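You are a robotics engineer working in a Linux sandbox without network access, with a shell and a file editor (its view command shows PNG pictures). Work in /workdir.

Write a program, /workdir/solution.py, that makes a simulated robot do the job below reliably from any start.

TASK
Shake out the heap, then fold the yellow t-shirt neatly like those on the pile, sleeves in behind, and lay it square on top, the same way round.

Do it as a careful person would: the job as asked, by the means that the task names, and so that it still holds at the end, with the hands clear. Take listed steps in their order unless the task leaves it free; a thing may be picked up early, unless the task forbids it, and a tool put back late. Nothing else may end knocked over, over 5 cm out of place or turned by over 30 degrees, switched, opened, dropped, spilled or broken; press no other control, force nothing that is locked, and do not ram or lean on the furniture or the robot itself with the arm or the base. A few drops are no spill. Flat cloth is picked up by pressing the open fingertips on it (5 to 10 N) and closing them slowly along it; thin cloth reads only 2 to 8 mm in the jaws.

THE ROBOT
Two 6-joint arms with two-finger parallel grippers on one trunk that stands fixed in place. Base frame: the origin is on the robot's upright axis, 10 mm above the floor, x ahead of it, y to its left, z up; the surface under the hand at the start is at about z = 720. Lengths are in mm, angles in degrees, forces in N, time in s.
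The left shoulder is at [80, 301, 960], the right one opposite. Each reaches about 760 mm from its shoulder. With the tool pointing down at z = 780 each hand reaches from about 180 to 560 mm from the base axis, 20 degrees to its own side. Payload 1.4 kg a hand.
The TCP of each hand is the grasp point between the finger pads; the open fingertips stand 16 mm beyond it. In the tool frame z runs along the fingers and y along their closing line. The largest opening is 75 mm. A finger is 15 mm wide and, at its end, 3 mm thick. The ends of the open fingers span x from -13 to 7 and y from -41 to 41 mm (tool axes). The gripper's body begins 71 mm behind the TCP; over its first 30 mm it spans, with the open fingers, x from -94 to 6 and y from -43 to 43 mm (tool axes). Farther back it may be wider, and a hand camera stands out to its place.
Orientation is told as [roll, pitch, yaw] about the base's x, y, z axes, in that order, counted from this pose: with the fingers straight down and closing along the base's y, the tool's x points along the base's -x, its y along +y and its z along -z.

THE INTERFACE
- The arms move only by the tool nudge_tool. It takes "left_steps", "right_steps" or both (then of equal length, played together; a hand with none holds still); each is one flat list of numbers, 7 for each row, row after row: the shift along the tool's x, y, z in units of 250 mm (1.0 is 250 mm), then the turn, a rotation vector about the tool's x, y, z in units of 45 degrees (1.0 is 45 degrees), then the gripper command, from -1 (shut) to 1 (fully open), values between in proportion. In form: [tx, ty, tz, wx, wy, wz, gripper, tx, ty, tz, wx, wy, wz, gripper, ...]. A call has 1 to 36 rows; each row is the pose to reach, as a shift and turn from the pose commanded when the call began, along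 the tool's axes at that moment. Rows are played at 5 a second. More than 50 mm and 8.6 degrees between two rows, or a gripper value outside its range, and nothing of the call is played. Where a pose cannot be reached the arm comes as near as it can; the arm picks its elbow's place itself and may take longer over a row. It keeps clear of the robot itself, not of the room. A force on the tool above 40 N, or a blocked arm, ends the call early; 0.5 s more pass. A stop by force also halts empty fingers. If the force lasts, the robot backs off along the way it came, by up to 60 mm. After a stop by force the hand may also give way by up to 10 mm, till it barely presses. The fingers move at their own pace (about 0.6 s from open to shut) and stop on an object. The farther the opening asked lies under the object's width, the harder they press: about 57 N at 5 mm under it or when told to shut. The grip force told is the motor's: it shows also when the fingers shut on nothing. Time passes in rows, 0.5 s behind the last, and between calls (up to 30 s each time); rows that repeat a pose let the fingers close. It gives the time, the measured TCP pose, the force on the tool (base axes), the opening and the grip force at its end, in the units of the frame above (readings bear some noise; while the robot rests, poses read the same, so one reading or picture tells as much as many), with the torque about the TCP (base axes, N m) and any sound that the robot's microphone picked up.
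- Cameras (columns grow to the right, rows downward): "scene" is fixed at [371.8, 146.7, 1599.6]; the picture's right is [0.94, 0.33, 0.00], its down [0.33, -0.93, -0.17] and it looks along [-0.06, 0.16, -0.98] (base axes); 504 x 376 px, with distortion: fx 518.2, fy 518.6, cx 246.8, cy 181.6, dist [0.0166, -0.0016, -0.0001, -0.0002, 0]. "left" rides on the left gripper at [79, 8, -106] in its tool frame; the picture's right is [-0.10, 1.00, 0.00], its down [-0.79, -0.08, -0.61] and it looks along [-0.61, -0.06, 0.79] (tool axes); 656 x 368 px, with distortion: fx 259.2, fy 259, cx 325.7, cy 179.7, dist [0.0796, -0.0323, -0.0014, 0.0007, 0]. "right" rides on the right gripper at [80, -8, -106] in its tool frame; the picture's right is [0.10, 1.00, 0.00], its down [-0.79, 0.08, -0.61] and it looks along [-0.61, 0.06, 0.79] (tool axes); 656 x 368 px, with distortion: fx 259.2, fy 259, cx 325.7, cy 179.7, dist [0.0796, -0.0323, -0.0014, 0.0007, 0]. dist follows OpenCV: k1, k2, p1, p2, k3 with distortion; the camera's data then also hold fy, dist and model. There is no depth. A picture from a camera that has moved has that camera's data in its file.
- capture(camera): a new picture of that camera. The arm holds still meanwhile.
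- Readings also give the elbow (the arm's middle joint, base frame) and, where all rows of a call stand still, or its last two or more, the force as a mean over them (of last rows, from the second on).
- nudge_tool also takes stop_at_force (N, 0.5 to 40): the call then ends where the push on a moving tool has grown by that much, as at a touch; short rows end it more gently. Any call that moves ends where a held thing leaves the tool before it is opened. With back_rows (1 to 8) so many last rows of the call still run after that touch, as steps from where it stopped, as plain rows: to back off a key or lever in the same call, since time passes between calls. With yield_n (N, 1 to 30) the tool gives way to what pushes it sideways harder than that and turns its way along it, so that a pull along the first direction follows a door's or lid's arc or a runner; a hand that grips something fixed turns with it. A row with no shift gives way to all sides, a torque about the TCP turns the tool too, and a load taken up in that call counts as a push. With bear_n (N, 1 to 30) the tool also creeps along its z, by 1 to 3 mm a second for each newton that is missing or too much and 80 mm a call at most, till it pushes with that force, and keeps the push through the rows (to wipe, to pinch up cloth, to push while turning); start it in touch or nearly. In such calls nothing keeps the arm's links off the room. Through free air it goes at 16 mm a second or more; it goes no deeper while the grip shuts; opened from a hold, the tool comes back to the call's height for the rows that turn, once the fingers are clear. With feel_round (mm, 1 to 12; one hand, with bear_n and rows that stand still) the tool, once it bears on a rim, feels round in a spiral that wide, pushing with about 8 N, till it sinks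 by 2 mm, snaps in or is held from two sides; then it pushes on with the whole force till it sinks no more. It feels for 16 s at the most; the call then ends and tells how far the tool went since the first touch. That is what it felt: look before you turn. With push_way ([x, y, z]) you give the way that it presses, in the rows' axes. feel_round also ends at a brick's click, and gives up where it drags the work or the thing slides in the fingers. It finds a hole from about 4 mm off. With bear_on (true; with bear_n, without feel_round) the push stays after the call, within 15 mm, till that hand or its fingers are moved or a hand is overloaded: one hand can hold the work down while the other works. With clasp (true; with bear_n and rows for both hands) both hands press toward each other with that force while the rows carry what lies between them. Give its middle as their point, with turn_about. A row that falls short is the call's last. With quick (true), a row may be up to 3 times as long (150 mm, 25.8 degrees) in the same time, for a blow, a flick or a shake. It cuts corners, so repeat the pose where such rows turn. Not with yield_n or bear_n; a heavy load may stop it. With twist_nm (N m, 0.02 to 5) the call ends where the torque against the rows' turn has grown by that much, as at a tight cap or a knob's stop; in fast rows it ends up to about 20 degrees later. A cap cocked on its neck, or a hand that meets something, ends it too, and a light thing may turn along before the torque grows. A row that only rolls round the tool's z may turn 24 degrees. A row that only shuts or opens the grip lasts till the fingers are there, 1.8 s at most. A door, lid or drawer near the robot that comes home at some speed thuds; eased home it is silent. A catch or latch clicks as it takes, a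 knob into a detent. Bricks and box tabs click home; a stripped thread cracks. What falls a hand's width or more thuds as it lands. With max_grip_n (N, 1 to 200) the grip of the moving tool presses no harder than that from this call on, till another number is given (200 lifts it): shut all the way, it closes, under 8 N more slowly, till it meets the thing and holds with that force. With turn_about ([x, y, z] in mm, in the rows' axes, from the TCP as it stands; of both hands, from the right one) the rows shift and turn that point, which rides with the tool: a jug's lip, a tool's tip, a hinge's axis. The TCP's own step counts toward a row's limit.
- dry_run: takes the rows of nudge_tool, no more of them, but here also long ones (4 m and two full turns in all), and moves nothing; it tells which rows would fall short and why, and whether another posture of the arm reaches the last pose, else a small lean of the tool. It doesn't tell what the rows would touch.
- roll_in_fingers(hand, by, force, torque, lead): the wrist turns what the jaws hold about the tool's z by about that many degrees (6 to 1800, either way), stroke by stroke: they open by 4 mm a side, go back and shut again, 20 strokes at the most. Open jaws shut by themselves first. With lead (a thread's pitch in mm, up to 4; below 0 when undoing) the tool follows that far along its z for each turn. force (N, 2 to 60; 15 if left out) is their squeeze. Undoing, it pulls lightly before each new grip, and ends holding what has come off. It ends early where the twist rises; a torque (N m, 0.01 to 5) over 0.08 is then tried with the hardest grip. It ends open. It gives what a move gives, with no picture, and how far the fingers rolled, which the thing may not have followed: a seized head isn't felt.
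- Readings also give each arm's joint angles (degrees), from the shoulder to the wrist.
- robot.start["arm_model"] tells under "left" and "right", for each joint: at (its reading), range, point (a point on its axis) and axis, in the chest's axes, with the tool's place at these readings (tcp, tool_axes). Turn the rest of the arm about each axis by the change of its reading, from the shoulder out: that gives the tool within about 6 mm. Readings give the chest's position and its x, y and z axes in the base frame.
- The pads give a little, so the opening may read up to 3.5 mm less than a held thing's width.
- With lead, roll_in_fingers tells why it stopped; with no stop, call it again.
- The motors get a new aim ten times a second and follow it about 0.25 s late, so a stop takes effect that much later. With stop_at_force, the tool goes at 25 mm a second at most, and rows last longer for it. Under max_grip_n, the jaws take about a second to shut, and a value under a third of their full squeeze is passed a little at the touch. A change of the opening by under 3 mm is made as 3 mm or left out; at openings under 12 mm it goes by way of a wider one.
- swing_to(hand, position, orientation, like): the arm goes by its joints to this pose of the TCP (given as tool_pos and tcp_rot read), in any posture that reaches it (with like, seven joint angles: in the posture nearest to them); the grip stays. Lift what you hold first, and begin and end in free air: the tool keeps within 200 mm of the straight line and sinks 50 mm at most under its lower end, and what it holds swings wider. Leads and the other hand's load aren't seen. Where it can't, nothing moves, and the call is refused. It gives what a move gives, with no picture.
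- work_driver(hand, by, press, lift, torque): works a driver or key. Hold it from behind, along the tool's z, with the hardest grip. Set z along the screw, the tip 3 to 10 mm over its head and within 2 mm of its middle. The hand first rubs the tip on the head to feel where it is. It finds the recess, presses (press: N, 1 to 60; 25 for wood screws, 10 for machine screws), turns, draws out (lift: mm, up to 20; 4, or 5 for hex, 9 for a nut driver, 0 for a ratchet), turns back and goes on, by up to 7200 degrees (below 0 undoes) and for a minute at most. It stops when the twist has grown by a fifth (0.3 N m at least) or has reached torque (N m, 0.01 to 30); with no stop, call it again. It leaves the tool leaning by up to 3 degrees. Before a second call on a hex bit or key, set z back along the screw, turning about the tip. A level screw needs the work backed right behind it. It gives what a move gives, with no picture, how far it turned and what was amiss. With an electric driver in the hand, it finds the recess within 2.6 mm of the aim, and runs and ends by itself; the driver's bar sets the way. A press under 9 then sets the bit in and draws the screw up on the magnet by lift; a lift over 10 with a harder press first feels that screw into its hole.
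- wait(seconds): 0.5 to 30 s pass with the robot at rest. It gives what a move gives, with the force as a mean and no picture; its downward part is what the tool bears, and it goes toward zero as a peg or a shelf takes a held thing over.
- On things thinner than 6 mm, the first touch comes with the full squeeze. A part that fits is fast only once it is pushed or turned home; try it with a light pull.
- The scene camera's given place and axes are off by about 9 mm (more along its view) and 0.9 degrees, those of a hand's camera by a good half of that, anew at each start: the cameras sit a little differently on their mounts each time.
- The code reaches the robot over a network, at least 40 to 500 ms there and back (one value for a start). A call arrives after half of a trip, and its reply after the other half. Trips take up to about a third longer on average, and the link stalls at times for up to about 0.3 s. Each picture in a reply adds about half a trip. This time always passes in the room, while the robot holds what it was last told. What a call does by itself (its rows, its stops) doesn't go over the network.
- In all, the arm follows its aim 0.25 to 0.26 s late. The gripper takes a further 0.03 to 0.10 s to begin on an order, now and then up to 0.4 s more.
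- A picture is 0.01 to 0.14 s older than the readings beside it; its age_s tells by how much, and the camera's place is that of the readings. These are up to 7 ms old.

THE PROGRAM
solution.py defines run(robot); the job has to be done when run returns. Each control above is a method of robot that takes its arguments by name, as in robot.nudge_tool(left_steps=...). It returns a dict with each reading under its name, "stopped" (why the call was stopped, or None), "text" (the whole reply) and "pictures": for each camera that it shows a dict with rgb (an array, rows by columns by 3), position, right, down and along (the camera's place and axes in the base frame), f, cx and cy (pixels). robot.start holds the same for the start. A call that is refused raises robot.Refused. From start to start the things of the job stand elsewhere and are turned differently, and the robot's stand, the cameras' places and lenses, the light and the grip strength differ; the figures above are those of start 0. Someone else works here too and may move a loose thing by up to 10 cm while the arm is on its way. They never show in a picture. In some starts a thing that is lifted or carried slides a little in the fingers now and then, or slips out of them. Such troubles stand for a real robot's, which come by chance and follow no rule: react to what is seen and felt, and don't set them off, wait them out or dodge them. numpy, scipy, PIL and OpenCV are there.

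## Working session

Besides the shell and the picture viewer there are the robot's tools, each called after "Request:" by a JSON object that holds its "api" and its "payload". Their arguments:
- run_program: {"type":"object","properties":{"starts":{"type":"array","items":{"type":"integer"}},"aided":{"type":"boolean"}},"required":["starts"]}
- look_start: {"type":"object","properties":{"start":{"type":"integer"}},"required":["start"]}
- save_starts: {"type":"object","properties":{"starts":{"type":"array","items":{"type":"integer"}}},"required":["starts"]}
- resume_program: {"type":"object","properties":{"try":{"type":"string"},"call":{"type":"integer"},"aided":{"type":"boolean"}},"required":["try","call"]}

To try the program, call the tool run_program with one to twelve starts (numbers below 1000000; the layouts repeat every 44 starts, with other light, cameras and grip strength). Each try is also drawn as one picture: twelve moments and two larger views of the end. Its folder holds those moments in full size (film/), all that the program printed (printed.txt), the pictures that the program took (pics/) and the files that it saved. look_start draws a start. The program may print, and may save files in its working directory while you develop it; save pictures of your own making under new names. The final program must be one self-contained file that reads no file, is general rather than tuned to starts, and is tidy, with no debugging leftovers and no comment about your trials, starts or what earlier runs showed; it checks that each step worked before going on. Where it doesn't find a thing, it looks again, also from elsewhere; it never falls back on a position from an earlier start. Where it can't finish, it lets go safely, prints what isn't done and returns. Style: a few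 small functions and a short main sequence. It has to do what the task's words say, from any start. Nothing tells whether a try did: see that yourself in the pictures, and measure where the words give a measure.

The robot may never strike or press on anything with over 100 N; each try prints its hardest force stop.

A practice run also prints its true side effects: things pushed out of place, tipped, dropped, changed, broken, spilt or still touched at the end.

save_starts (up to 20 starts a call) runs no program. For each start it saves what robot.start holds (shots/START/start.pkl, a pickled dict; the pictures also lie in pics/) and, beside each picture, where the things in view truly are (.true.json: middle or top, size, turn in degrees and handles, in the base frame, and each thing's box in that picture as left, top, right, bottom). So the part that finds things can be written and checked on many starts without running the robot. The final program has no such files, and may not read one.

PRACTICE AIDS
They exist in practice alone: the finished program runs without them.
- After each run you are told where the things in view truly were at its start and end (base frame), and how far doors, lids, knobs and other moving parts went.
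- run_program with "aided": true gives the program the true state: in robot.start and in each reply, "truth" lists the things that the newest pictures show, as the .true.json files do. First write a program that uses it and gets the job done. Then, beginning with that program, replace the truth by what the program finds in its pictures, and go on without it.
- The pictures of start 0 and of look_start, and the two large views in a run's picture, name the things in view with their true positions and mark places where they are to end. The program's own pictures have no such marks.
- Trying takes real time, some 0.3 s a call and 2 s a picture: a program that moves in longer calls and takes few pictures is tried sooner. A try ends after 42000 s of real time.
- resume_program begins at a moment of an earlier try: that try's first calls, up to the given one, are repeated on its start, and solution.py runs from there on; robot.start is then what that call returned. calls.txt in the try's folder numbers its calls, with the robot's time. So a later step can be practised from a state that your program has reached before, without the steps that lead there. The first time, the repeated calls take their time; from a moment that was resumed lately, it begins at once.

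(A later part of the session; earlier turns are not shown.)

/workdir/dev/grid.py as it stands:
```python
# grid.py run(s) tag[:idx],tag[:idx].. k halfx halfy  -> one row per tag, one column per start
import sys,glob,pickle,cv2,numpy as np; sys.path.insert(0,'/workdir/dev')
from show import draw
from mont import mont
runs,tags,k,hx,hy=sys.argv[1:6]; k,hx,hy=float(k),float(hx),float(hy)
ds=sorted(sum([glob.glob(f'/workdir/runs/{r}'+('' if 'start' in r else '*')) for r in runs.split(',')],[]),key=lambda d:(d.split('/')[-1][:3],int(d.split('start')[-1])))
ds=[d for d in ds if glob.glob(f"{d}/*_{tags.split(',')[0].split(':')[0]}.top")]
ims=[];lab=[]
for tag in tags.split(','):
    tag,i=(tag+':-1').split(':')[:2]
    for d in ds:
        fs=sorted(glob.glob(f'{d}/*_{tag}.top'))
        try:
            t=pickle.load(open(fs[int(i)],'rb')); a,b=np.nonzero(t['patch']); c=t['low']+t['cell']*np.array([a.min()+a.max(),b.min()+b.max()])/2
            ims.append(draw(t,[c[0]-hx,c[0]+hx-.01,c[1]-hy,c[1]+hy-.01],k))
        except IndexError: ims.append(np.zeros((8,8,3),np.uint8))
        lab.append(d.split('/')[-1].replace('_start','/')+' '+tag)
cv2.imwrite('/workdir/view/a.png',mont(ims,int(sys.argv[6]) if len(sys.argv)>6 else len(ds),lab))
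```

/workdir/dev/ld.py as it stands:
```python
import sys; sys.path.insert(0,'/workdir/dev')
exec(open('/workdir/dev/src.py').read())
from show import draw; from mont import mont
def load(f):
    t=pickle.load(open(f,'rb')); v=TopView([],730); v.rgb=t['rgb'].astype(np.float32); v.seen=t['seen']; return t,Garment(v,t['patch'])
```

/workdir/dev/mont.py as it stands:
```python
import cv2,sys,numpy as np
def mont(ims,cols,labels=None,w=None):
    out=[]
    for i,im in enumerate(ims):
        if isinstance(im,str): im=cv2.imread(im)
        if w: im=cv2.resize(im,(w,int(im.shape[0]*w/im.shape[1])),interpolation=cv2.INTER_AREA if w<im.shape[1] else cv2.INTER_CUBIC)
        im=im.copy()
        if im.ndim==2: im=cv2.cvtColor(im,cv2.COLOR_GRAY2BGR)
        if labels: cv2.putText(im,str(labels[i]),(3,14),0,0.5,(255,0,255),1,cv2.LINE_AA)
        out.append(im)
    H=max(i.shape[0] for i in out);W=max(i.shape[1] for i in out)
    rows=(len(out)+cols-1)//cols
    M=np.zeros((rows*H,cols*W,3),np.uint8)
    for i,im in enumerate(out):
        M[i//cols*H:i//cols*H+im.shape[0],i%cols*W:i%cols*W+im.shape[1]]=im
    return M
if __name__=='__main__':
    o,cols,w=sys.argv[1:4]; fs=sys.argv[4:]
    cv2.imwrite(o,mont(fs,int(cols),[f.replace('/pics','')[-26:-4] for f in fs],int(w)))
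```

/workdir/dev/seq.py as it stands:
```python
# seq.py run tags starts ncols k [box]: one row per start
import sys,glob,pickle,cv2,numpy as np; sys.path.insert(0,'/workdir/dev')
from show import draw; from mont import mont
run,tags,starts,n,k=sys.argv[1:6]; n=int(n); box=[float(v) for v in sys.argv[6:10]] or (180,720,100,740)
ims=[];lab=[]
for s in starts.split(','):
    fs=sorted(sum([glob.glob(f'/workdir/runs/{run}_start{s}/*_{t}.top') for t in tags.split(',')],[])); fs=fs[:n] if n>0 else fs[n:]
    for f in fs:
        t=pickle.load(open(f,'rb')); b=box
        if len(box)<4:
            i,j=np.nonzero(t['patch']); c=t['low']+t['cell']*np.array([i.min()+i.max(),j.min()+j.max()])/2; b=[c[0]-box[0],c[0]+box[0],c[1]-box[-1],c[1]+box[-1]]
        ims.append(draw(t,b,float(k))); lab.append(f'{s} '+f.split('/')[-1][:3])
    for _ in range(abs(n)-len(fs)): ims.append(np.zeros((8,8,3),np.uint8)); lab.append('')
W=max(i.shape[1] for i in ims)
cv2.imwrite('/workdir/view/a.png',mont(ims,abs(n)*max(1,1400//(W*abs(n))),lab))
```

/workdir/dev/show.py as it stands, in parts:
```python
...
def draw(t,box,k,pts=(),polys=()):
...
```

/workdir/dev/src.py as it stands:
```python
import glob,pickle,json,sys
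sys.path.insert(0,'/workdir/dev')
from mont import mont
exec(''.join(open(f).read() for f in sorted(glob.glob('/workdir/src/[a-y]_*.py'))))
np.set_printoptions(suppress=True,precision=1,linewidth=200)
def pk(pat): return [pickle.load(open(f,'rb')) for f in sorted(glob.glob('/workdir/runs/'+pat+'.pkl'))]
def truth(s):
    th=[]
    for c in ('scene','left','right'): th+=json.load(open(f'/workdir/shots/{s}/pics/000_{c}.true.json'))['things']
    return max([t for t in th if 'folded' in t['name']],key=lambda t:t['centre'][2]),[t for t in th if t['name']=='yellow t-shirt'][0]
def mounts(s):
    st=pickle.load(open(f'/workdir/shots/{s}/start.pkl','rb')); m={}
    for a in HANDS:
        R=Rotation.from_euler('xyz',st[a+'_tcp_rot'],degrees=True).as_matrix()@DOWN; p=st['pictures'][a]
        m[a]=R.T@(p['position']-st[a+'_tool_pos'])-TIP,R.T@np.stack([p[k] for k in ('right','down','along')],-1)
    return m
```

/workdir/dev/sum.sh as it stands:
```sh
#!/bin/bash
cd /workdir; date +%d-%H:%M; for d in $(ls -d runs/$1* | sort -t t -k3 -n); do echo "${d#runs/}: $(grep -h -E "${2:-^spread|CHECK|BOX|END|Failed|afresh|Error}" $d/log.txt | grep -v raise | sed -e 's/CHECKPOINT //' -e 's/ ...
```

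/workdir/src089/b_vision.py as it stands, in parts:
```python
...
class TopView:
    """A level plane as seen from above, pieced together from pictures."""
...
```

Request:
{"api": "run_program", "payload": {"starts": [0,1,2,3,6,8,9,12,15,16,18,19], "aided": true}}

```text
start 0: the program ran to its end; ended at 411 s after 263 calls; force stops 0; side effects: none; picture: runs/089_start0/film.png
truly, at the start (base frame, mm): yellow t-shirt middle [441.0, 305.0, 752.0], its own corners (two of the hem, then the upper outer ends) [[438.0, 384.0, 722.0], [445.0, 312.0, 722.0], [341.0, 258.0, 721.0], [519.0, 358.0, 721.0]], the middle of its top edge [416.0, 222.0, 725.0], 20% lying open; folded yellow t-shirt middle [356.0, -78.0, 752.0], turned -105.0 degrees; folded yellow t-shirt middle [366.0, -79.0, 730.0], turned -108.0 degrees
truly, at the end (base frame, mm): yellow t-shirt middle [328.0, -76.0, 780.0], its own corners (two of the hem, then the upper outer ends) [[448.0, -40.0, 765.0], [422.0, -94.0, 778.0], [284.0, -91.0, 781.0], [302.0, -37.0, 767.0]], the middle of its top edge [378.0, -105.0, 789.0], 24% lying open

start 1: the program ran to its end; ended at 405 s after 259 calls; force stops 0; side effects: none; picture: runs/089_start1/film.png
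truly, at the start (base frame, mm): yellow t-shirt middle [437.0, 291.0, 756.0], its own corners (two of the hem, then the upper outer ends) [[437.0, 370.0, 726.0], [442.0, 298.0, 726.0], [336.0, 248.0, 726.0], [517.0, 341.0, 726.0]], the middle of its top edge [409.0, 209.0, 730.0], 20% lying open; folded yellow t-shirt middle [367.0, -92.0, 756.0], turned -95.0 degrees; folded yellow t-shirt middle [377.0, -91.0, 735.0], turned -97.0 degrees
truly, at the end (base frame, mm): yellow t-shirt middle [347.0, -72.0, 778.0], its own corners (two of the hem, then the upper outer ends) [[412.0, 49.0, 739.0], [437.0, -76.0, 776.0], [344.0, -110.0, 773.0], [356.0, -75.0, 772.0]], the middle of its top edge [395.0, -90.0, 786.0], 27% lying open

start 2: the program ran to its end; ended at 474 s after 267 calls; force stops 0; side effects: none; picture: runs/089_start2/film.png
truly, at the start (base frame, mm): yellow t-shirt middle [433.0, 175.0, 765.0], its own corners (two of the hem, then the upper outer ends) [[429.0, 96.0, 735.0], [428.0, 168.0, 734.0], [536.0, 213.0, 734.0], [351.0, 129.0, 734.0]], the middle of its top edge [465.0, 256.0, 738.0], 20% lying open; folded yellow t-shirt middle [338.0, -150.0, 764.0], turned -115.0 degrees; folded yellow t-shirt middle [348.0, -148.0, 743.0], turned -118.0 degrees
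truly, at the end (base frame, mm): yellow t-shirt middle [335.0, -142.0, 792.0], its own corners (two of the hem, then the upper outer ends) [[451.0, -145.0, 783.0], [419.0, -152.0, 785.0], [336.0, -138.0, 788.0], [310.0, -110.0, 780.0]], the middle of its top edge [411.0, -177.0, 792.0], 25% lying open; folded yellow t-shirt middle [338.0, -150.0, 764.0], turned -115.0 degrees; folded yellow t-shirt middle [348.0, -148.0, 743.0], turned -118.0 degrees; laundry basket middle [664.0, -180.0, 776.0], turned -96.0 degrees
CRASH

start 3: the program ran to its end; ended at 691 s after 379 calls; force stops 0; side effects: none; picture: runs/089_start3/film.png
truly, at the start (base frame, mm): yellow t-shirt middle [459.0, 178.0, 757.0], its own corners (two of the hem, then the upper outer ends) [[459.0, 257.0, 726.0], [464.0, 184.0, 726.0], [358.0, 134.0, 726.0], [539.0, 227.0, 726.0]], the middle of its top edge [431.0, 95.0, 730.0], 20% lying open; folded yellow t-shirt middle [391.0, -192.0, 756.0], turned -77.0 degrees; folded yellow t-shirt middle [401.0, -181.0, 735.0], turned -80.0 degrees
truly, at the end (base frame, mm): yellow t-shirt middle [390.0, 386.0, 733.0], its own corners (two of the hem, then the upper outer ends) [[314.0, 139.0, 736.0], [476.0, 314.0, 726.0], [301.0, 633.0, 740.0], [583.0, 285.0, 733.0]], the middle of its top edge [469.0, 524.0, 727.0], 55% lying open; folded yellow t-shirt middle [391.0, -192.0, 756.0], turned -77.0 degrees; folded yellow t-shirt middle [401.0, -181.0, 735.0], turned -80.0 degrees
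CRASH

start 6: the program ran to its end; ended at 378 s after 227 calls; force stops 1, the hardest at 40 N; side effects: gift tee is still touched; picture: runs/089_start6/film.png
truly, at the start (base frame, mm): yellow t-shirt middle [460.0, 333.0, 769.0], its own corners (two of the hem, then the upper outer ends) [[453.0, 412.0, 739.0], [464.0, 340.0, 739.0], [363.0, 282.0, 738.0], [535.0, 390.0, 738.0]], the middle of its top edge [439.0, 249.0, 742.0], 20% lying open; folded yellow t-shirt middle [385.0, -64.0, 769.0], turned -95.0 degrees; folded yellow t-shirt middle [395.0, -67.0, 747.0], turned -97.0 degrees
truly, at the end (base frame, mm): yellow t-shirt middle [400.0, 327.0, 751.0], its own corners (two of the hem, then the upper outer ends) [[486.0, 274.0, 759.0], [462.0, 134.0, 741.0], [359.0, 319.0, 754.0], [327.0, 407.0, 754.0]], the middle of its top edge [424.0, 365.0, 766.0], 35% lying open; folded yellow t-shirt middle [395.0, -67.0, 747.0], turned -97.0 degrees; folded yellow t-shirt middle [385.0, -64.0, 769.0], turned -95.0 degrees; laundry basket middle [725.0, 10.0, 780.0], turned -83.0 degrees
CRASH

start 8: the program ran to its end; ended at 383 s after 266 calls; force stops 0; side effects: none; picture: runs/089_start8/film.png
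truly, at the start (base frame, mm): yellow t-shirt middle [431.0, 269.0, 753.0], its own corners (two of the hem, then the upper outer ends) [[432.0, 349.0, 723.0], [436.0, 276.0, 722.0], [330.0, 226.0, 722.0], [512.0, 319.0, 722.0]], the middle of its top edge [404.0, 187.0, 726.0], 20% lying open; folded yellow t-shirt middle [322.0, -106.0, 752.0], turned -67.0 degrees; folded yellow t-shirt middle [329.0, -102.0, 731.0], turned -69.0 degrees
truly, at the end (base frame, mm): yellow t-shirt middle [286.0, -109.0, 784.0], its own corners (two of the hem, then the upper outer ends) [[336.0, 13.0, 744.0], [335.0, -142.0, 792.0], [260.0, -131.0, 777.0], [222.0, -35.0, 783.0]], the middle of its top edge [324.0, -64.0, 798.0], 24% lying open; folded yellow t-shirt middle [322.0, -106.0, 752.0], turned -67.0 degrees

start 9: the program ran to its end; ended at 430 s after 266 calls; force stops 0; side effects: none; picture: runs/089_start9/film.png
truly, at the start (base frame, mm): yellow t-shirt middle [476.0, 313.0, 764.0], its own corners (two of the hem, then the upper outer ends) [[478.0, 234.0, 733.0], [472.0, 306.0, 733.0], [576.0, 358.0, 733.0], [397.0, 261.0, 733.0]], the middle of its top edge [502.0, 396.0, 737.0], 20% lying open; folded yellow t-shirt middle [403.0, -84.0, 763.0], turned -103.0 degrees; folded yellow t-shirt middle [413.0, -87.0, 742.0], turned -106.0 degrees
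truly, at the end (base frame, mm): yellow t-shirt middle [403.0, -55.0, 787.0], its own corners (two of the hem, then the upper outer ends) [[535.0, -14.0, 737.0], [446.0, -161.0, 780.0], [402.0, -103.0, 780.0], [362.0, 31.0, 781.0]], the middle of its top edge [422.0, -1.0, 796.0], 31% lying open

start 12: the program ran to its end; ended at 366 s after 261 calls; force stops 0; side effects: none; picture: runs/089_start12/film.png
truly, at the start (base frame, mm): yellow t-shirt middle [444.0, 323.0, 752.0], its own corners (two of the hem, then the upper outer ends) [[447.0, 244.0, 722.0], [439.0, 316.0, 722.0], [542.0, 372.0, 722.0], [366.0, 270.0, 722.0]], the middle of its top edge [467.0, 407.0, 725.0], 20% lying open; folded yellow t-shirt middle [362.0, 49.0, 752.0], turned -116.0 degrees; folded yellow t-shirt middle [371.0, 53.0, 730.0], turned -119.0 degrees
truly, at the end (base frame, mm): yellow t-shirt middle [301.0, 333.0, 727.0], its own corners (two of the hem, then the upper outer ends) [[542.0, 418.0, 727.0], [438.0, 121.0, 727.0], [205.0, 139.0, 729.0], [289.0, 575.0, 732.0]], the middle of its top edge [256.0, 366.0, 732.0], 75% lying open
CRASH

start 15: the program ran to its end; ended at 343 s after 218 calls; force stops 0; side effects: gift tee is still touched; picture: runs/089_start15/film.png
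truly, at the start (base frame, mm): yellow t-shirt middle [413.0, 278.0, 755.0], its own corners (two of the hem, then the upper outer ends) [[410.0, 357.0, 725.0], [418.0, 284.0, 725.0], [314.0, 230.0, 724.0], [491.0, 331.0, 724.0]], the middle of its top edge [389.0, 194.0, 728.0], 20% lying open; folded yellow t-shirt middle [303.0, -72.0, 755.0], turned -107.0 degrees; folded yellow t-shirt middle [313.0, -71.0, 733.0], turned -110.0 degrees
truly, at the end (base frame, mm): yellow t-shirt middle [392.0, 285.0, 740.0], its own corners (two of the hem, then the upper outer ends) [[487.0, 313.0, 760.0], [493.0, 206.0, 725.0], [355.0, 238.0, 742.0], [386.0, 336.0, 740.0]], the middle of its top edge [444.0, 248.0, 747.0], 23% lying open; folded yellow t-shirt middle [313.0, -71.0, 733.0], turned -110.0 degrees; folded yellow t-shirt middle [303.0, -72.0, 755.0], turned -107.0 degrees; laundry basket middle [663.0, -36.0, 766.0], turned -93.0 degrees
CRASH

start 16: the program ran to its end; ended at 442 s after 232 calls; force stops 0; side effects: gift tee is still touched; picture: runs/089_start16/film.png
truly, at the start (base frame, mm): yellow t-shirt middle [422.0, 298.0, 760.0], its own corners (two of the hem, then the upper outer ends) [[428.0, 219.0, 730.0], [418.0, 291.0, 730.0], [519.0, 350.0, 729.0], [346.0, 242.0, 729.0]], the middle of its top edge [442.0, 383.0, 733.0], 20% lying open; folded yellow t-shirt middle [425.0, -104.0, 759.0], turned -74.0 degrees; folded yellow t-shirt middle [435.0, -91.0, 738.0], turned -76.0 degrees
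truly, at the end (base frame, mm): yellow t-shirt middle [405.0, 300.0, 747.0], its own corners (two of the hem, then the upper outer ends) [[447.0, 289.0, 745.0], [426.0, 262.0, 730.0], [394.0, 265.0, 736.0], [368.0, 377.0, 756.0]], the middle of its top edge [426.0, 342.0, 760.0], 21% lying open; folded yellow t-shirt middle [435.0, -91.0, 738.0], turned -76.0 degrees; folded yellow t-shirt middle [425.0, -104.0, 759.0], turned -74.0 degrees; laundry basket middle [725.0, -50.0, 771.0], turned -90.0 degrees
CRASH

start 18: the program ran to its end; ended at 397 s after 259 calls; force stops 0; side effects: gift tee is still touched; picture: runs/089_start18/film.png
truly, at the start (base frame, mm): yellow t-shirt middle [384.0, 325.0, 766.0], its own corners (two of the hem, then the upper outer ends) [[394.0, 247.0, 736.0], [380.0, 318.0, 735.0], [478.0, 381.0, 735.0], [311.0, 265.0, 735.0]], the middle of its top edge [400.0, 410.0, 739.0], 20% lying open; folded yellow t-shirt middle [350.0, 23.0, 765.0], turned -109.0 degrees; folded yellow t-shirt middle [358.0, 28.0, 744.0], turned -112.0 degrees; laundry basket middle [659.0, -27.0, 777.0], turned -86.0 degrees
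truly, at the end (base frame, mm): yellow t-shirt middle [358.0, 291.0, 747.0], its own corners (two of the hem, then the upper outer ends) [[428.0, 374.0, 743.0], [404.0, 348.0, 744.0], [357.0, 289.0, 739.0], [321.0, 297.0, 739.0]], the middle of its top edge [463.0, 302.0, 752.0], 26% lying open; folded yellow t-shirt middle [358.0, 28.0, 744.0], turned -112.0 degrees; folded yellow t-shirt middle [350.0, 23.0, 765.0], turned -109.0 degrees; laundry basket middle [686.0, -60.0, 777.0], turned -80.0 degrees
CRASH

start 19: the program ran to its end; ended at 761 s after 359 calls; force stops 0; side effects: none; picture: runs/089_start19/film.png
truly, at the start (base frame, mm): yellow t-shirt middle [468.0, 332.0, 754.0], its own corners (two of the hem, then the upper outer ends) [[472.0, 253.0, 724.0], [464.0, 325.0, 724.0], [567.0, 381.0, 723.0], [391.0, 278.0, 723.0]], the middle of its top edge [492.0, 416.0, 727.0], 20% lying open; folded yellow t-shirt middle [382.0, -12.0, 753.0], turned -74.0 degrees; folded yellow t-shirt middle [391.0, -1.0, 732.0], turned -76.0 degrees
truly, at the end (base frame, mm): yellow t-shirt middle [373.0, 382.0, 731.0], its own corners (two of the hem, then the upper outer ends) [[362.0, 156.0, 743.0], [401.0, 327.0, 724.0], [291.0, 594.0, 728.0], [564.0, 261.0, 729.0]], the middle of its top edge [480.0, 509.0, 726.0], 58% lying open; folded yellow t-shirt middle [382.0, -12.0, 753.0], turned -74.0 degrees; folded yellow t-shirt middle [391.0, -1.0, 732.0], turned -76.0 degrees
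CRASH
```

```bash
cd /workdir && W=75 dev/sum.sh 089 'VAR|BOX|Failed|afresh|again|Error|^END'; python3 dev/grid.py 089 spread,clear,near,sides 2.6 250 260 8
```

```text
04-17:30
089_start0: VAR inset 19;VAR open A;BOX sides [492. 281.] -9 [381. 179.] (0.45, 43);VAR bite 18;VAR taut 28;BOX across [414. 298.] 1 [213. 216.] (0.31, 52);VAR over 14;END [ -1. -10.6] 1 [-11.2 34.3] [-58.1 -23.6];
089_start1: VAR inset 19;VAR open A;BOX sides [496. 282.] -5 [378. 170.] (0.45, 38);VAR bite 18;VAR taut 16;BOX across [403. 291.] -8 [203. 218.] (0.29, 52);VAR over 14;END [-2.6 8.6] 6 [-12. 50.5] [-25.6 -6.1];
089_start2: VAR inset 19;VAR open A;BOX sides [496. 286.] -1 [383. 170.] (0.44, 38);VAR bite 26;VAR taut 16;BOX across [388. 295.] 5 [197. 199.] (0.27, 45);VAR over 50;Failed: right hand out of reach, approached as far as the arm can;
089_start3: VAR inset 19;VAR open B;starting afresh: left hand out of reach, approached as far as the arm can;starting afresh: left hand out of reach, approached as far as the arm can;Failed: the shirt could not be spread out;
089_start6: VAR inset 15;VAR open B;BOX sides [461. 286.] 13 [383. 176.] (0.45, 59);VAR bite 18;VAR taut 28;BOX across [426. 277.] -43 [279. 208.] (0.37, 78);Failed: stopped in row 19 (right hand): the force on the tool passed its li;
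089_start8: VAR inset 15;VAR open B;BOX sides [491. 288.] 3 [385. 147.] (0.38, 61);VAR bite 26;VAR taut 16;BOX across [414. 299.] 28 [214. 189.] (0.28, 55);VAR over 14;END [2.6 8.6] -3 [-16.8 14.7] [-85.6 31.9];
089_start9: VAR inset 19;VAR open B;BOX sides [473. 290.] -1 [360. 176.] (0.43, 55);VAR bite 18;VAR taut 28;BOX across [391. 261.] -25 [182. 225.] (0.27, 46);VAR over 50;END [ 2.1 11.9] -5 [-2.3 44.6] [-14.3 75.5];
089_start12: VAR inset 19;VAR open A;starting afresh: right hand out of reach, approached as far as the arm can;starting afresh: left hand out of reach, approached as far as the arm can;starting afresh: left hand out of reach, approached as far as the arm can;starting afresh: left hand out of reach, approached as far as the arm can;starting afresh: left hand out of reach, approached as far as the arm can;starting afresh: left hand out of reach, approached as far as the arm can;starting afresh: left hand out of reach, approached as far as the arm can;starting afresh: left hand out of reach, approached as far as the arm can;Failed: the shirt could not be spread out;
089_start15: VAR inset 19;VAR open B;BOX sides [455. 292.] 5 [389. 163.] (0.42, 61);VAR bite 18;VAR taut 28;BOX across [409. 275.] -6 [211. 190.] (0.27, 58);Failed: not all layers were caught;
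089_start16: VAR inset 19;VAR open B;BOX sides [479. 287.] 1 [358. 179.] (0.42, 54);VAR bite 26;VAR taut 16;BOX across [413. 276.] -11 [192. 195.] (0.25, 58);Failed: not all layers were caught;
089_start18: VAR inset 15;VAR open A;BOX sides [453. 287.] 5 [411. 173.] (0.47, 32);VAR bite 26;VAR taut 16;BOX across [360. 286.] 25 [195. 225.] (0.31, 45);Failed: not all layers were caught;
089_start19: Failed: the shirt could not be spread out;
```

View /workdir/view/a.png

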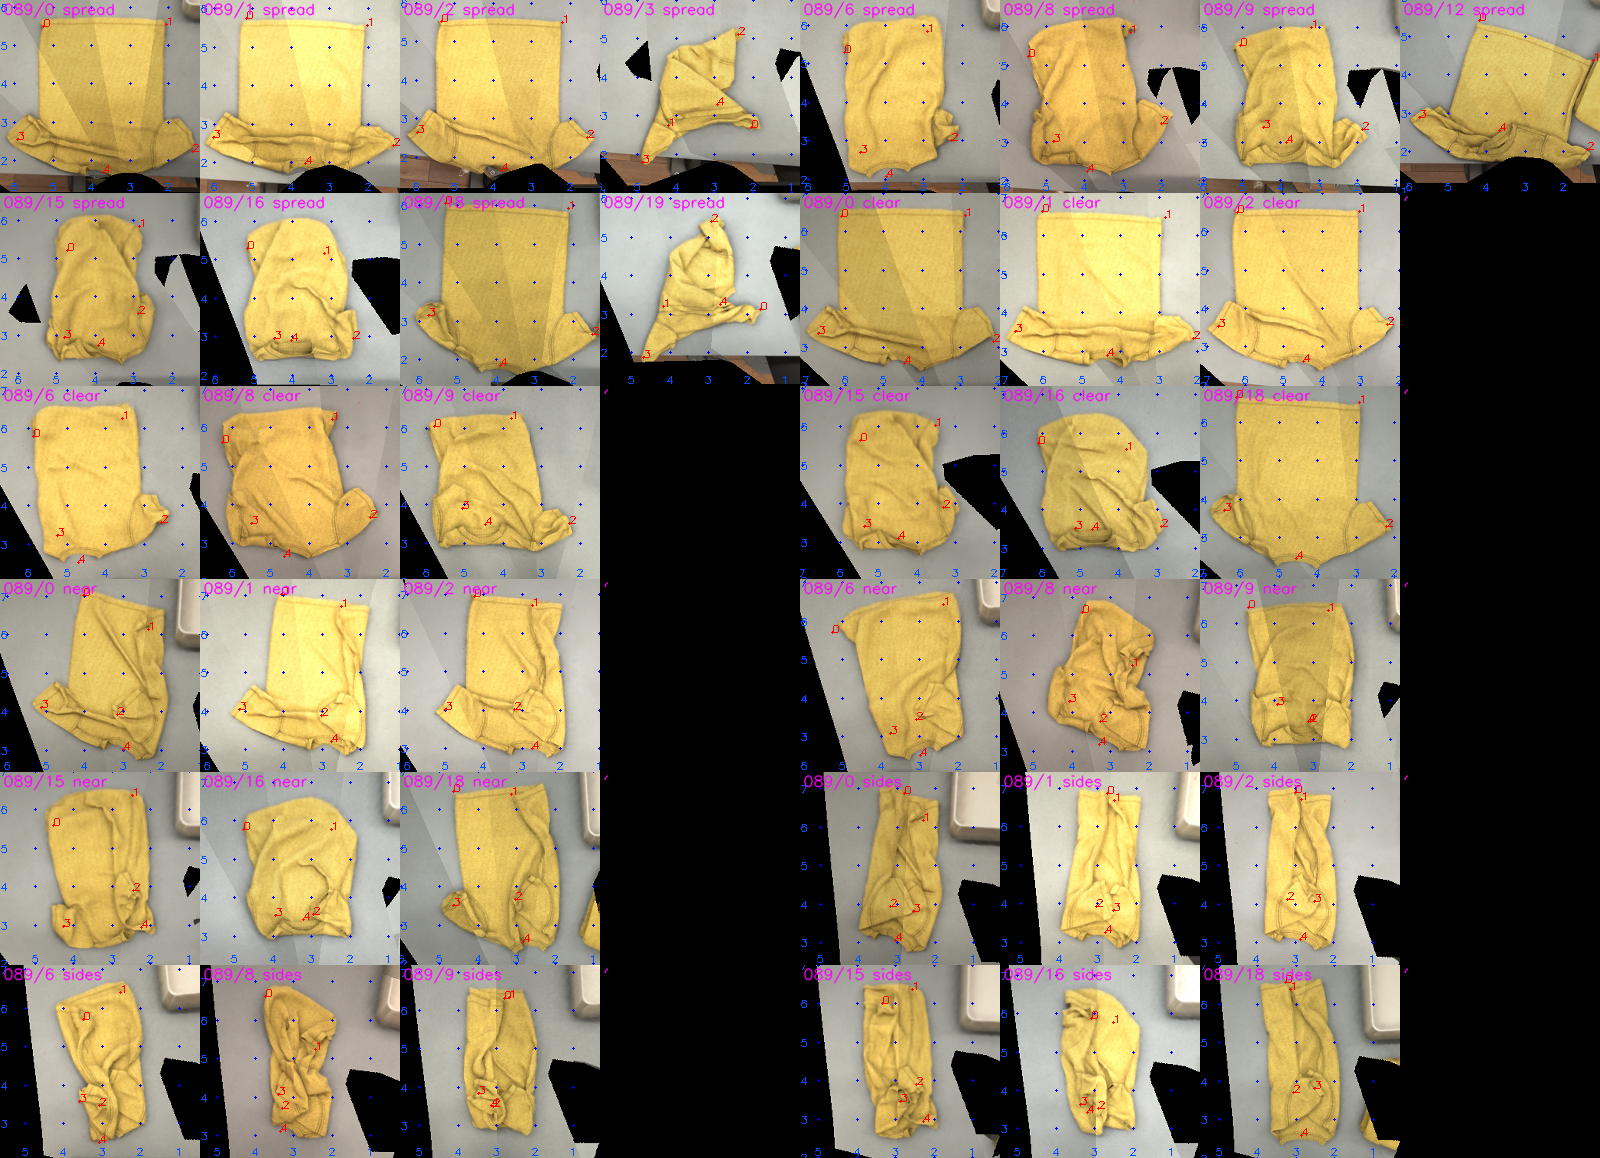

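```bash
cd /workdir
python3 - <<'E'
exec(open('dev/ld.py').read())
ims=[];lab=[]
for s in (18,2,1):
    d=f'runs/089_start{s}'
    t,g=load(sorted(glob.glob(d+'/*_sides.top'))[-1]); ims.append(draw(t,[180,700,130,440],1.6)); lab.append(str(s))
    for f in sorted(glob.glob(d+'/*roll_scene.json')):
        p=json.load(open(f)); p['rgb']=cv2.imread(f[:-5]+'.png')[:,:,::-1].copy(); p['place']=np.array(p['position']); p['axes']=np.stack([p[k] for k in ('right','down','along')],-1); p['free']=np.ones(p['rgb'].shape[:2],np.uint8)
        v=TopView([p],p['zt']+15); ims.append(draw(dict(rgb=v.rgb.astype(np.uint8),low=v.low,cell=2),[180,700,130,440],1.6)); lab.append('')
    t,g=load(sorted(glob.glob(d+'/*_across.top'))[-1]); ims.append(draw(t,[180,700,130,440],1.6)); lab.append(str(s))
cv2.imwrite('view/a.png',mont(ims,6,lab))
E
awk '/CHECKPOINT across/,/CHECKPOINT lay/' runs/089_start18/log.txt | cut -c1-150 | grep -v own; for s in 0 1 2 18 12; do grep -A8 '^flap left' runs/089_start$s/log.txt | head -9| grep -E 'flap|L .* R ' | sed -e 's/\[[0-9]* t=[0-9]* w=[0-9]*\]//' | tr -s ' ' | cut -c1-130 | head -5; done
```

```text
CHECKPOINT across 218
VAR bite 26
[219 t=316 w=2051] L [268 348  50] l-0 e[-3 -2  1] g59.8 
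[220 t=322 w=2085] L [269 341  11] l-1 e[-3  1 -1] g3.0 
[221 t=323 w=2103] L [272 341   9] l0 e[1 2 1] g3.0 
[222 t=326 w=2144] R [283 207  47] l0 e[-1 -3 -2] g60.0 
[223 t=331 w=2212] R [285 219   8] l-0 e[ 2 -1 -4] g3.8 
[224 t=332 w=2239] R [285 221   8] l-0 e[2 1 0] g3.5 
VAR taut 16
[225 t=339 w=2397] L [337 354  47] l-23 e[1 0 1] g2.8 R [347 220  49] l2 e[-1  3  5] g3.5 
[226 t=341 w=2447] L [430 355  29] l-29 e[-1  1  3] g2.8 R [440 224  33] l2 e[-4  7 12] g3.5 
[228 t=345 w=2562] L [292 338  32] l-20 e[ 1 -3 -1] g2.8 R [304 205  28] l0 e[ 1  0 -2] g3.5 
[230 t=348 w=2632] L [427 353  28] l-29 e[-4 -1  2] g2.8 R [439 222  30] l1 e[-5  5  8] g3.5 
[232 t=352 w=2740] L [292 339  33] l-20 e[ 1 -2  0] g2.8 R [304 205  26] l-0 e[ 1  0 -4] g3.5 
[234 t=355 w=2807] L [423 353  19] l-29 e[0 0 3] g2.8 R [433 221  18] l1 e[-2  5  6] g3.5 
[235 t=358 w=2867] L [415 410  98] l-23 e[-3 -1 -3] g19.8 R [437 160  93] l-1 e[-4  1 -6] g20.5 
[236 t=361 w=2868] R [ 291 -479  238] l10 e[ 1  1 -3] g75.0 
[237 t=364 w=2870] L [471 286 340] l-18 e[ 2 -2 -7] g74.8 
[239 t=366 w=2872] L [446 160 340] l-18 e[ 1 -3 -6] g74.8 
[240] survey across area 43620 print 0.305 ([[432, 371], [413, 349], [365, 283], [323, 300], [468, 293]], 0.31, 45)
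BOX across [360. 286.] 25 [195. 225.] (0.31, 45)
[241 t=367 w=2873] L [490 270 327] l-18 e[ 1  1 -2] g74.8 
[243 t=368 w=2874] L [437 285 326] l-18 e[-1  2 -3] g74.8 
[245 t=369 w=2876] L [380 263 328] l-18 e[ 1 -1 -1] g74.8 
[247 t=370 w=2877] L [449 338 323] l-19 e[ 1  0 -6] g74.8 
[249 t=372 w=2878] L [445 221 324] l-18 e[-3 -1 -4] g74.8 
CHECKPOINT lay 250
flap left 123 85 [367.9 469.5]
flap right 123 88 [372. 269.5]
 L [369 471 51] l25 e[1 1 1] g20.2 R [371 274 59] l41 e[-1 4 7] g20.4 
 L [367 468 14] l25 e[-1 -1 -3] g1.4 R [371 271 15] l39 e[-1 1 -4] g2.0 
 L [191 471 15] l20 e[ 1 -3 1] g1.4 R [190 266 21] l38 e[3 3 4] g2.0 
flap left 126 75 [366. 483.]
flap right 126 82 [366.3 282.9]
 L [368 485 49] l25 e[2 2 0] g20.2 R [365 282 54] l40 e[-1 0 3] g19.8 
 L [364 482 12] l25 e[-2 -1 -4] g2.1 R [366 282 15] l39 e[ 0 0 -3] g0.0 
 L [211 491 15] l16 e[ 3 -3 1] g1.8 R [197 286 22] l41 e[3 4 5] g2.3 
flap left 119 67 [336.8 484.3]
flap right 119 67 [337.9 284.3]
 L [335 485 51] l24 e[-2 1 2] g19.8 R [343 284 52] l37 e[5 0 1] g19.8 
 L [335 483 14] l25 e[-2 -1 -3] g2.2 R [337 285 17] l37 e[-1 1 -1] g0.0 
 L [195 487 15] l16 e[ 2 -3 1] g2.2 R [197 280 25] l40 e[2 3 7] g3.0 
flap left 120 56 [351.7 480.8]
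flap right 120 85 [372.7 279.8]
 L [353 482 50] l24 e[1 1 1] g20.2 R [371 278 44] l41 e[-2 -1 -8] g20.2 
 L [349 480 13] l25 e[-3 -1 -3] g0.0 R [372 282 21] l42 e[0 2 2] g0.0 
 L [343 480 14] l25 e[-1 -1 -3] g2.5 R [365 281 17] l42 e[ 1 2 -2] g1.8 
flap left 128 66 [339.3 437.3]
flap right 128 77 [322.2 237.7]
 L [339 436 51] l25 e[-1 -1 1] g19.6 R [325 237 57] l27 e[ 3 -1 7] g20.5 
 L [339 436 14] l25 e[ 0 -2 -3] g1.6 R [323 239 16] l27 e[1 1 0] g1.8 
 L [201 463 14] l18 e[1 0 0] g1.6 R [161 255 19] l32 e[1 0 2] g1.8 
```

View /workdir/view/a.png

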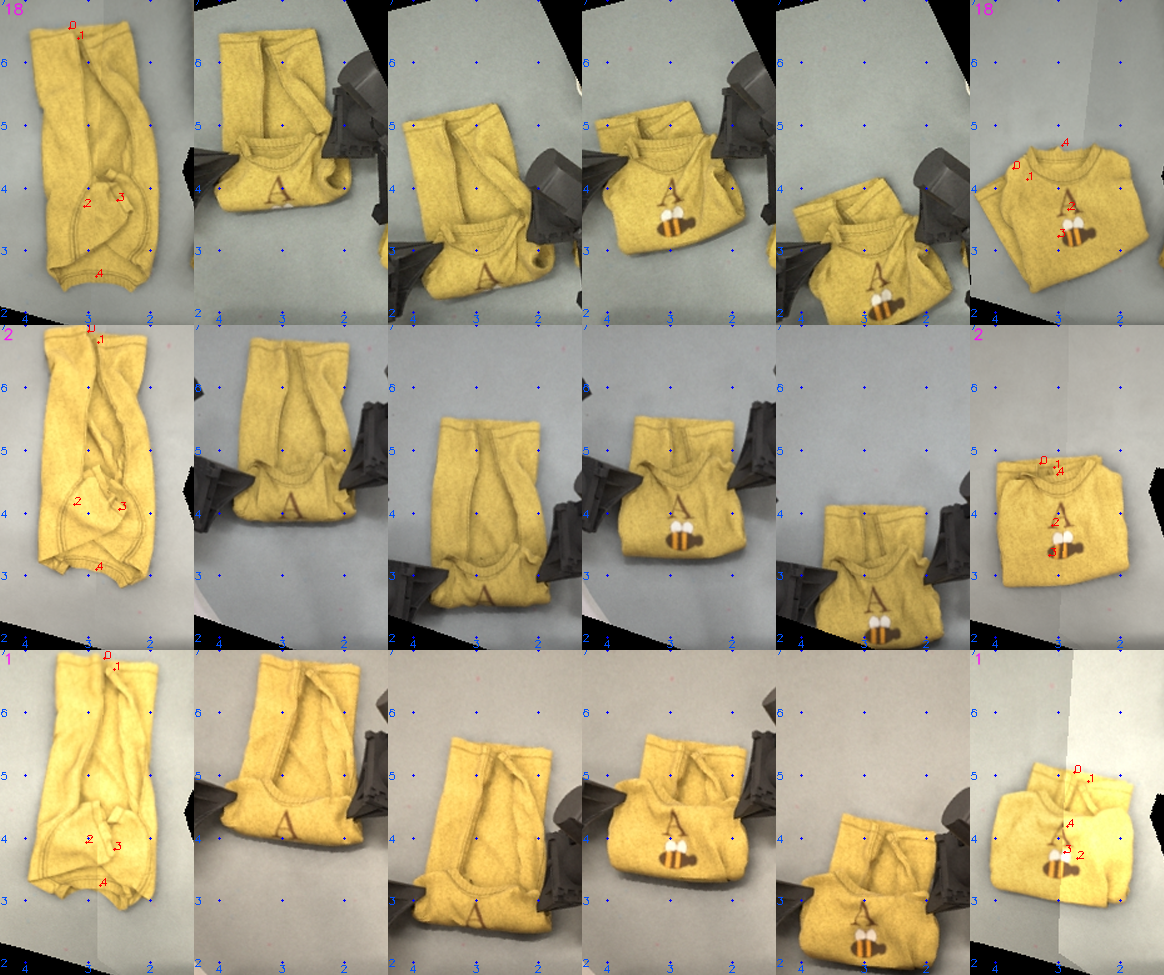

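```bash
cd /workdir
for s in 12 3; do echo == $s; grep -B2 -m3 'afresh' runs/089_start$s/log.txt | cut -c1-210 | tr -s ' '; done; grep -B3 -m1 Traceback runs/089_start2/log.txt | cut -c1-220; grep -A12 -m1 Traceback runs/089_start2/log.txt | grep ', in ' | tr -s ' ' | cut -c20-; grep 'survey spread' runs/089_start*/log.txt | awk '{print $1,$5,$7}' | sed 's/runs.089_start//;s/.log.txt//' | tr '\n' ';' | cut -c1-2500; python3 dev/seq.py 089 spread 3,19,12,18 8 3 150 720 100 740
```

```text
== 12
[134 t=202 w=1427] L [201 463 14] l18 e[1 0 0] g1.6 R [161 255 19] l32 e[1 0 2] g1.8 
[135 t=203 w=1458] L [200 462 54] l18 e[-92 -3 -86] g24.6 R [158 254 38] l33 e[-92 0 -99] g24.6 right hand out of reach, approached as far as the arm can: row 4 (row 4: the arm would meet the robot's body
starting afresh: right hand out of reach, approached as far as the arm can
--
CHECKPOINT spread 155
[156 t=230 w=1528] L [172 170 139] l-1 e[ 0 -2 94] g28.3 left hand out of reach, approached as far as the arm can: row 12 (row 12: the arm would meet the robot's body; short by 92.0 mm and 4.0 degrees)
starting afresh: left hand out of reach, approached as far as the arm can
--
CHECKPOINT spread 172
[173 t=252 w=1544] L [168 171 139] l-1 e[-2 -5 94] g28.1 left hand out of reach, approached as far as the arm can: row 12 (row 12: the arm would meet the robot's body; short by 93.0 mm and 4.0 degrees)
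starting afresh: left hand out of reach, approached as far as the arm can
== 3
[120 t=154 w=807] L [288 497 485] l74 e[-2 0 -5] g1.4 R [290 286 486] l77 e[ 0 1 -4] g1.5 
[121 t=157 w=855] L [284 499 22] l13 e[31 0 11] g1.4 R [271 292 26] l33 e[16 2 11] g1.5 left hand out of reach, approached as far as the arm can: row 10 (row 10: the arm would meet the robot's body; short 
starting afresh: left hand out of reach, approached as far as the arm can
--
CHECKPOINT spread 133
[134 t=175 w=952] L [566 383 169] l18 e[-42 18 120] g27.5 R [260 260 168] l36 e[ 12 -75 117] g28.2 left hand out of reach, approached as far as the arm can: row 9 (row 9: the arm would meet the other arm; sho
starting afresh: left hand out of reach, approached as far as the arm can
[263] own [[469, -137, 780], [436, -158, 786], [375, -153, 810], [347, -131, 813], [448, -193, 802]] open 0.19 top 155
[264 t=469 w=3497] L [357 -79  60] l1 e[ -3 -11  10] g7.5 R [ 298 -206   56] l-17 e[6 3 4] g7.8 
[265 t=472 w=3537] L [383 -18 121] l-1 e[ -2  -3 -23] g40.5 R [ 267 -257  116] l-0 e[ -1   4 -28] g39.8  right hand out of reach, approached as far as the arm can: row 11 (row 11: the arm would meet the robot's body; sho
Traceback (most recent call last):
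, line 1007, in run
, line 1051, in main
, line 936, in lay_on_pile
, line 889, in draw_away
0:[88] 29308 0.004;0:[96] 40912 0.249;0:[108] 104200 0.000;0:[123] 141288 0.000;1:[89] 29232 0.000;1:[97] 34584 0.152;1:[109] 103540 0.096;1:[125] 134268 0.032;12:[85] 28484 0.000;12:[94] 31112 0.000;12:[102] 34304 0.008;12:[112] 57144 0.207;12:[131] 91312 0.000;12:[155] 105516 0.017;12:[172] 106072 0.025;12:[189] 105488 0.010;12:[206] 105372 0.018;12:[221] 105644 0.000;12:[238] 105512 0.021;12:[255] 105800 0.017;15:[93] 29108 0.000;15:[101] 41324 0.209;15:[113] 102200 0.000;15:[127] 84680 0.000;16:[95] 28908 0.000;16:[103] 40384 0.001;16:[113] 58088 0.262;16:[130] 108252 0.000;16:[141] 89140 0.000;18:[84] 28544 0.000;18:[92] 46188 0.017;18:[102] 59532 0.075;18:[119] 104168 0.000;18:[135] 141804 0.000;19:[90] 28448 0.000;19:[98] 35688 0.069;19:[108] 50556 0.237;19:[125] 102700 0.129;19:[133] 33588 0.000;19:[143] 43236 0.000;19:[158] 69292 0.025;19:[166] 39740 0.009;19:[174] 32280 0.000;19:[191] 58364 0.000;19:[199] 32992 0.001;19:[211] 49448 0.000;19:[228] 85116 0.000;19:[236] 36040 0.005;19:[248] 97036 0.000;19:[263] 74796 0.000;19:[271] 35448 0.158;19:[283] 97640 0.004;19:[298] 75052 0.000;19:[306] 33092 0.012;19:[316] 41376 0.000;19:[333] 77408 0.013;19:[341] 28772 0.022;19:[351] 52008 0.000;2:[95] 29324 0.001;2:[103] 35160 0.024;2:[113] 54584 0.001;2:[132] 98312 0.000;2:[148] 136152 0.000;3:[94] 29948 0.003;3:[102] 41288 0.337;3:[116] 101000 0.000;3:[133] 93368 0.000;3:[148] 93476 0.000;3:[156] 44656 0.000;3:[166] 56212 0.000;3:[181] 72640 0.000;3:[189] 41268 0.000;3:[197] 43104 0.000;3:[214] 69624 0.000;3:[223] 39244 0.000;3:[233] 51708 0.000;3:[250] 70256 0.000;3:[258] 40200 0.000;3:[266] 40752 0.000;3:[285] 70668 0.000;3:[293] 45492 0.000;3:[303] 60432 0.000;3:[318] 85252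 0.000;3:[326] 37816 0.002;3:[336] 47224 0.000;3:[353] 65592 0.001;3:[361] 29180 0.002;3:[371] 50516 0.000;6:[89] 29404 0.008;6:[97] 41916 0.175;6:[109] 103800 0.000;6:[122] 97720 0.000;8:[91] 29092 0.000;8:[99] 46308 0.307;8:[111] 99480 0.000;8:[127] 106120 0.000;9:[95] 29200 0.000;9:[103] 52896 0.002;9:[113] 57044 0.227;9:[132] 100316 0.000;9:[148] 91916 0.000;
```

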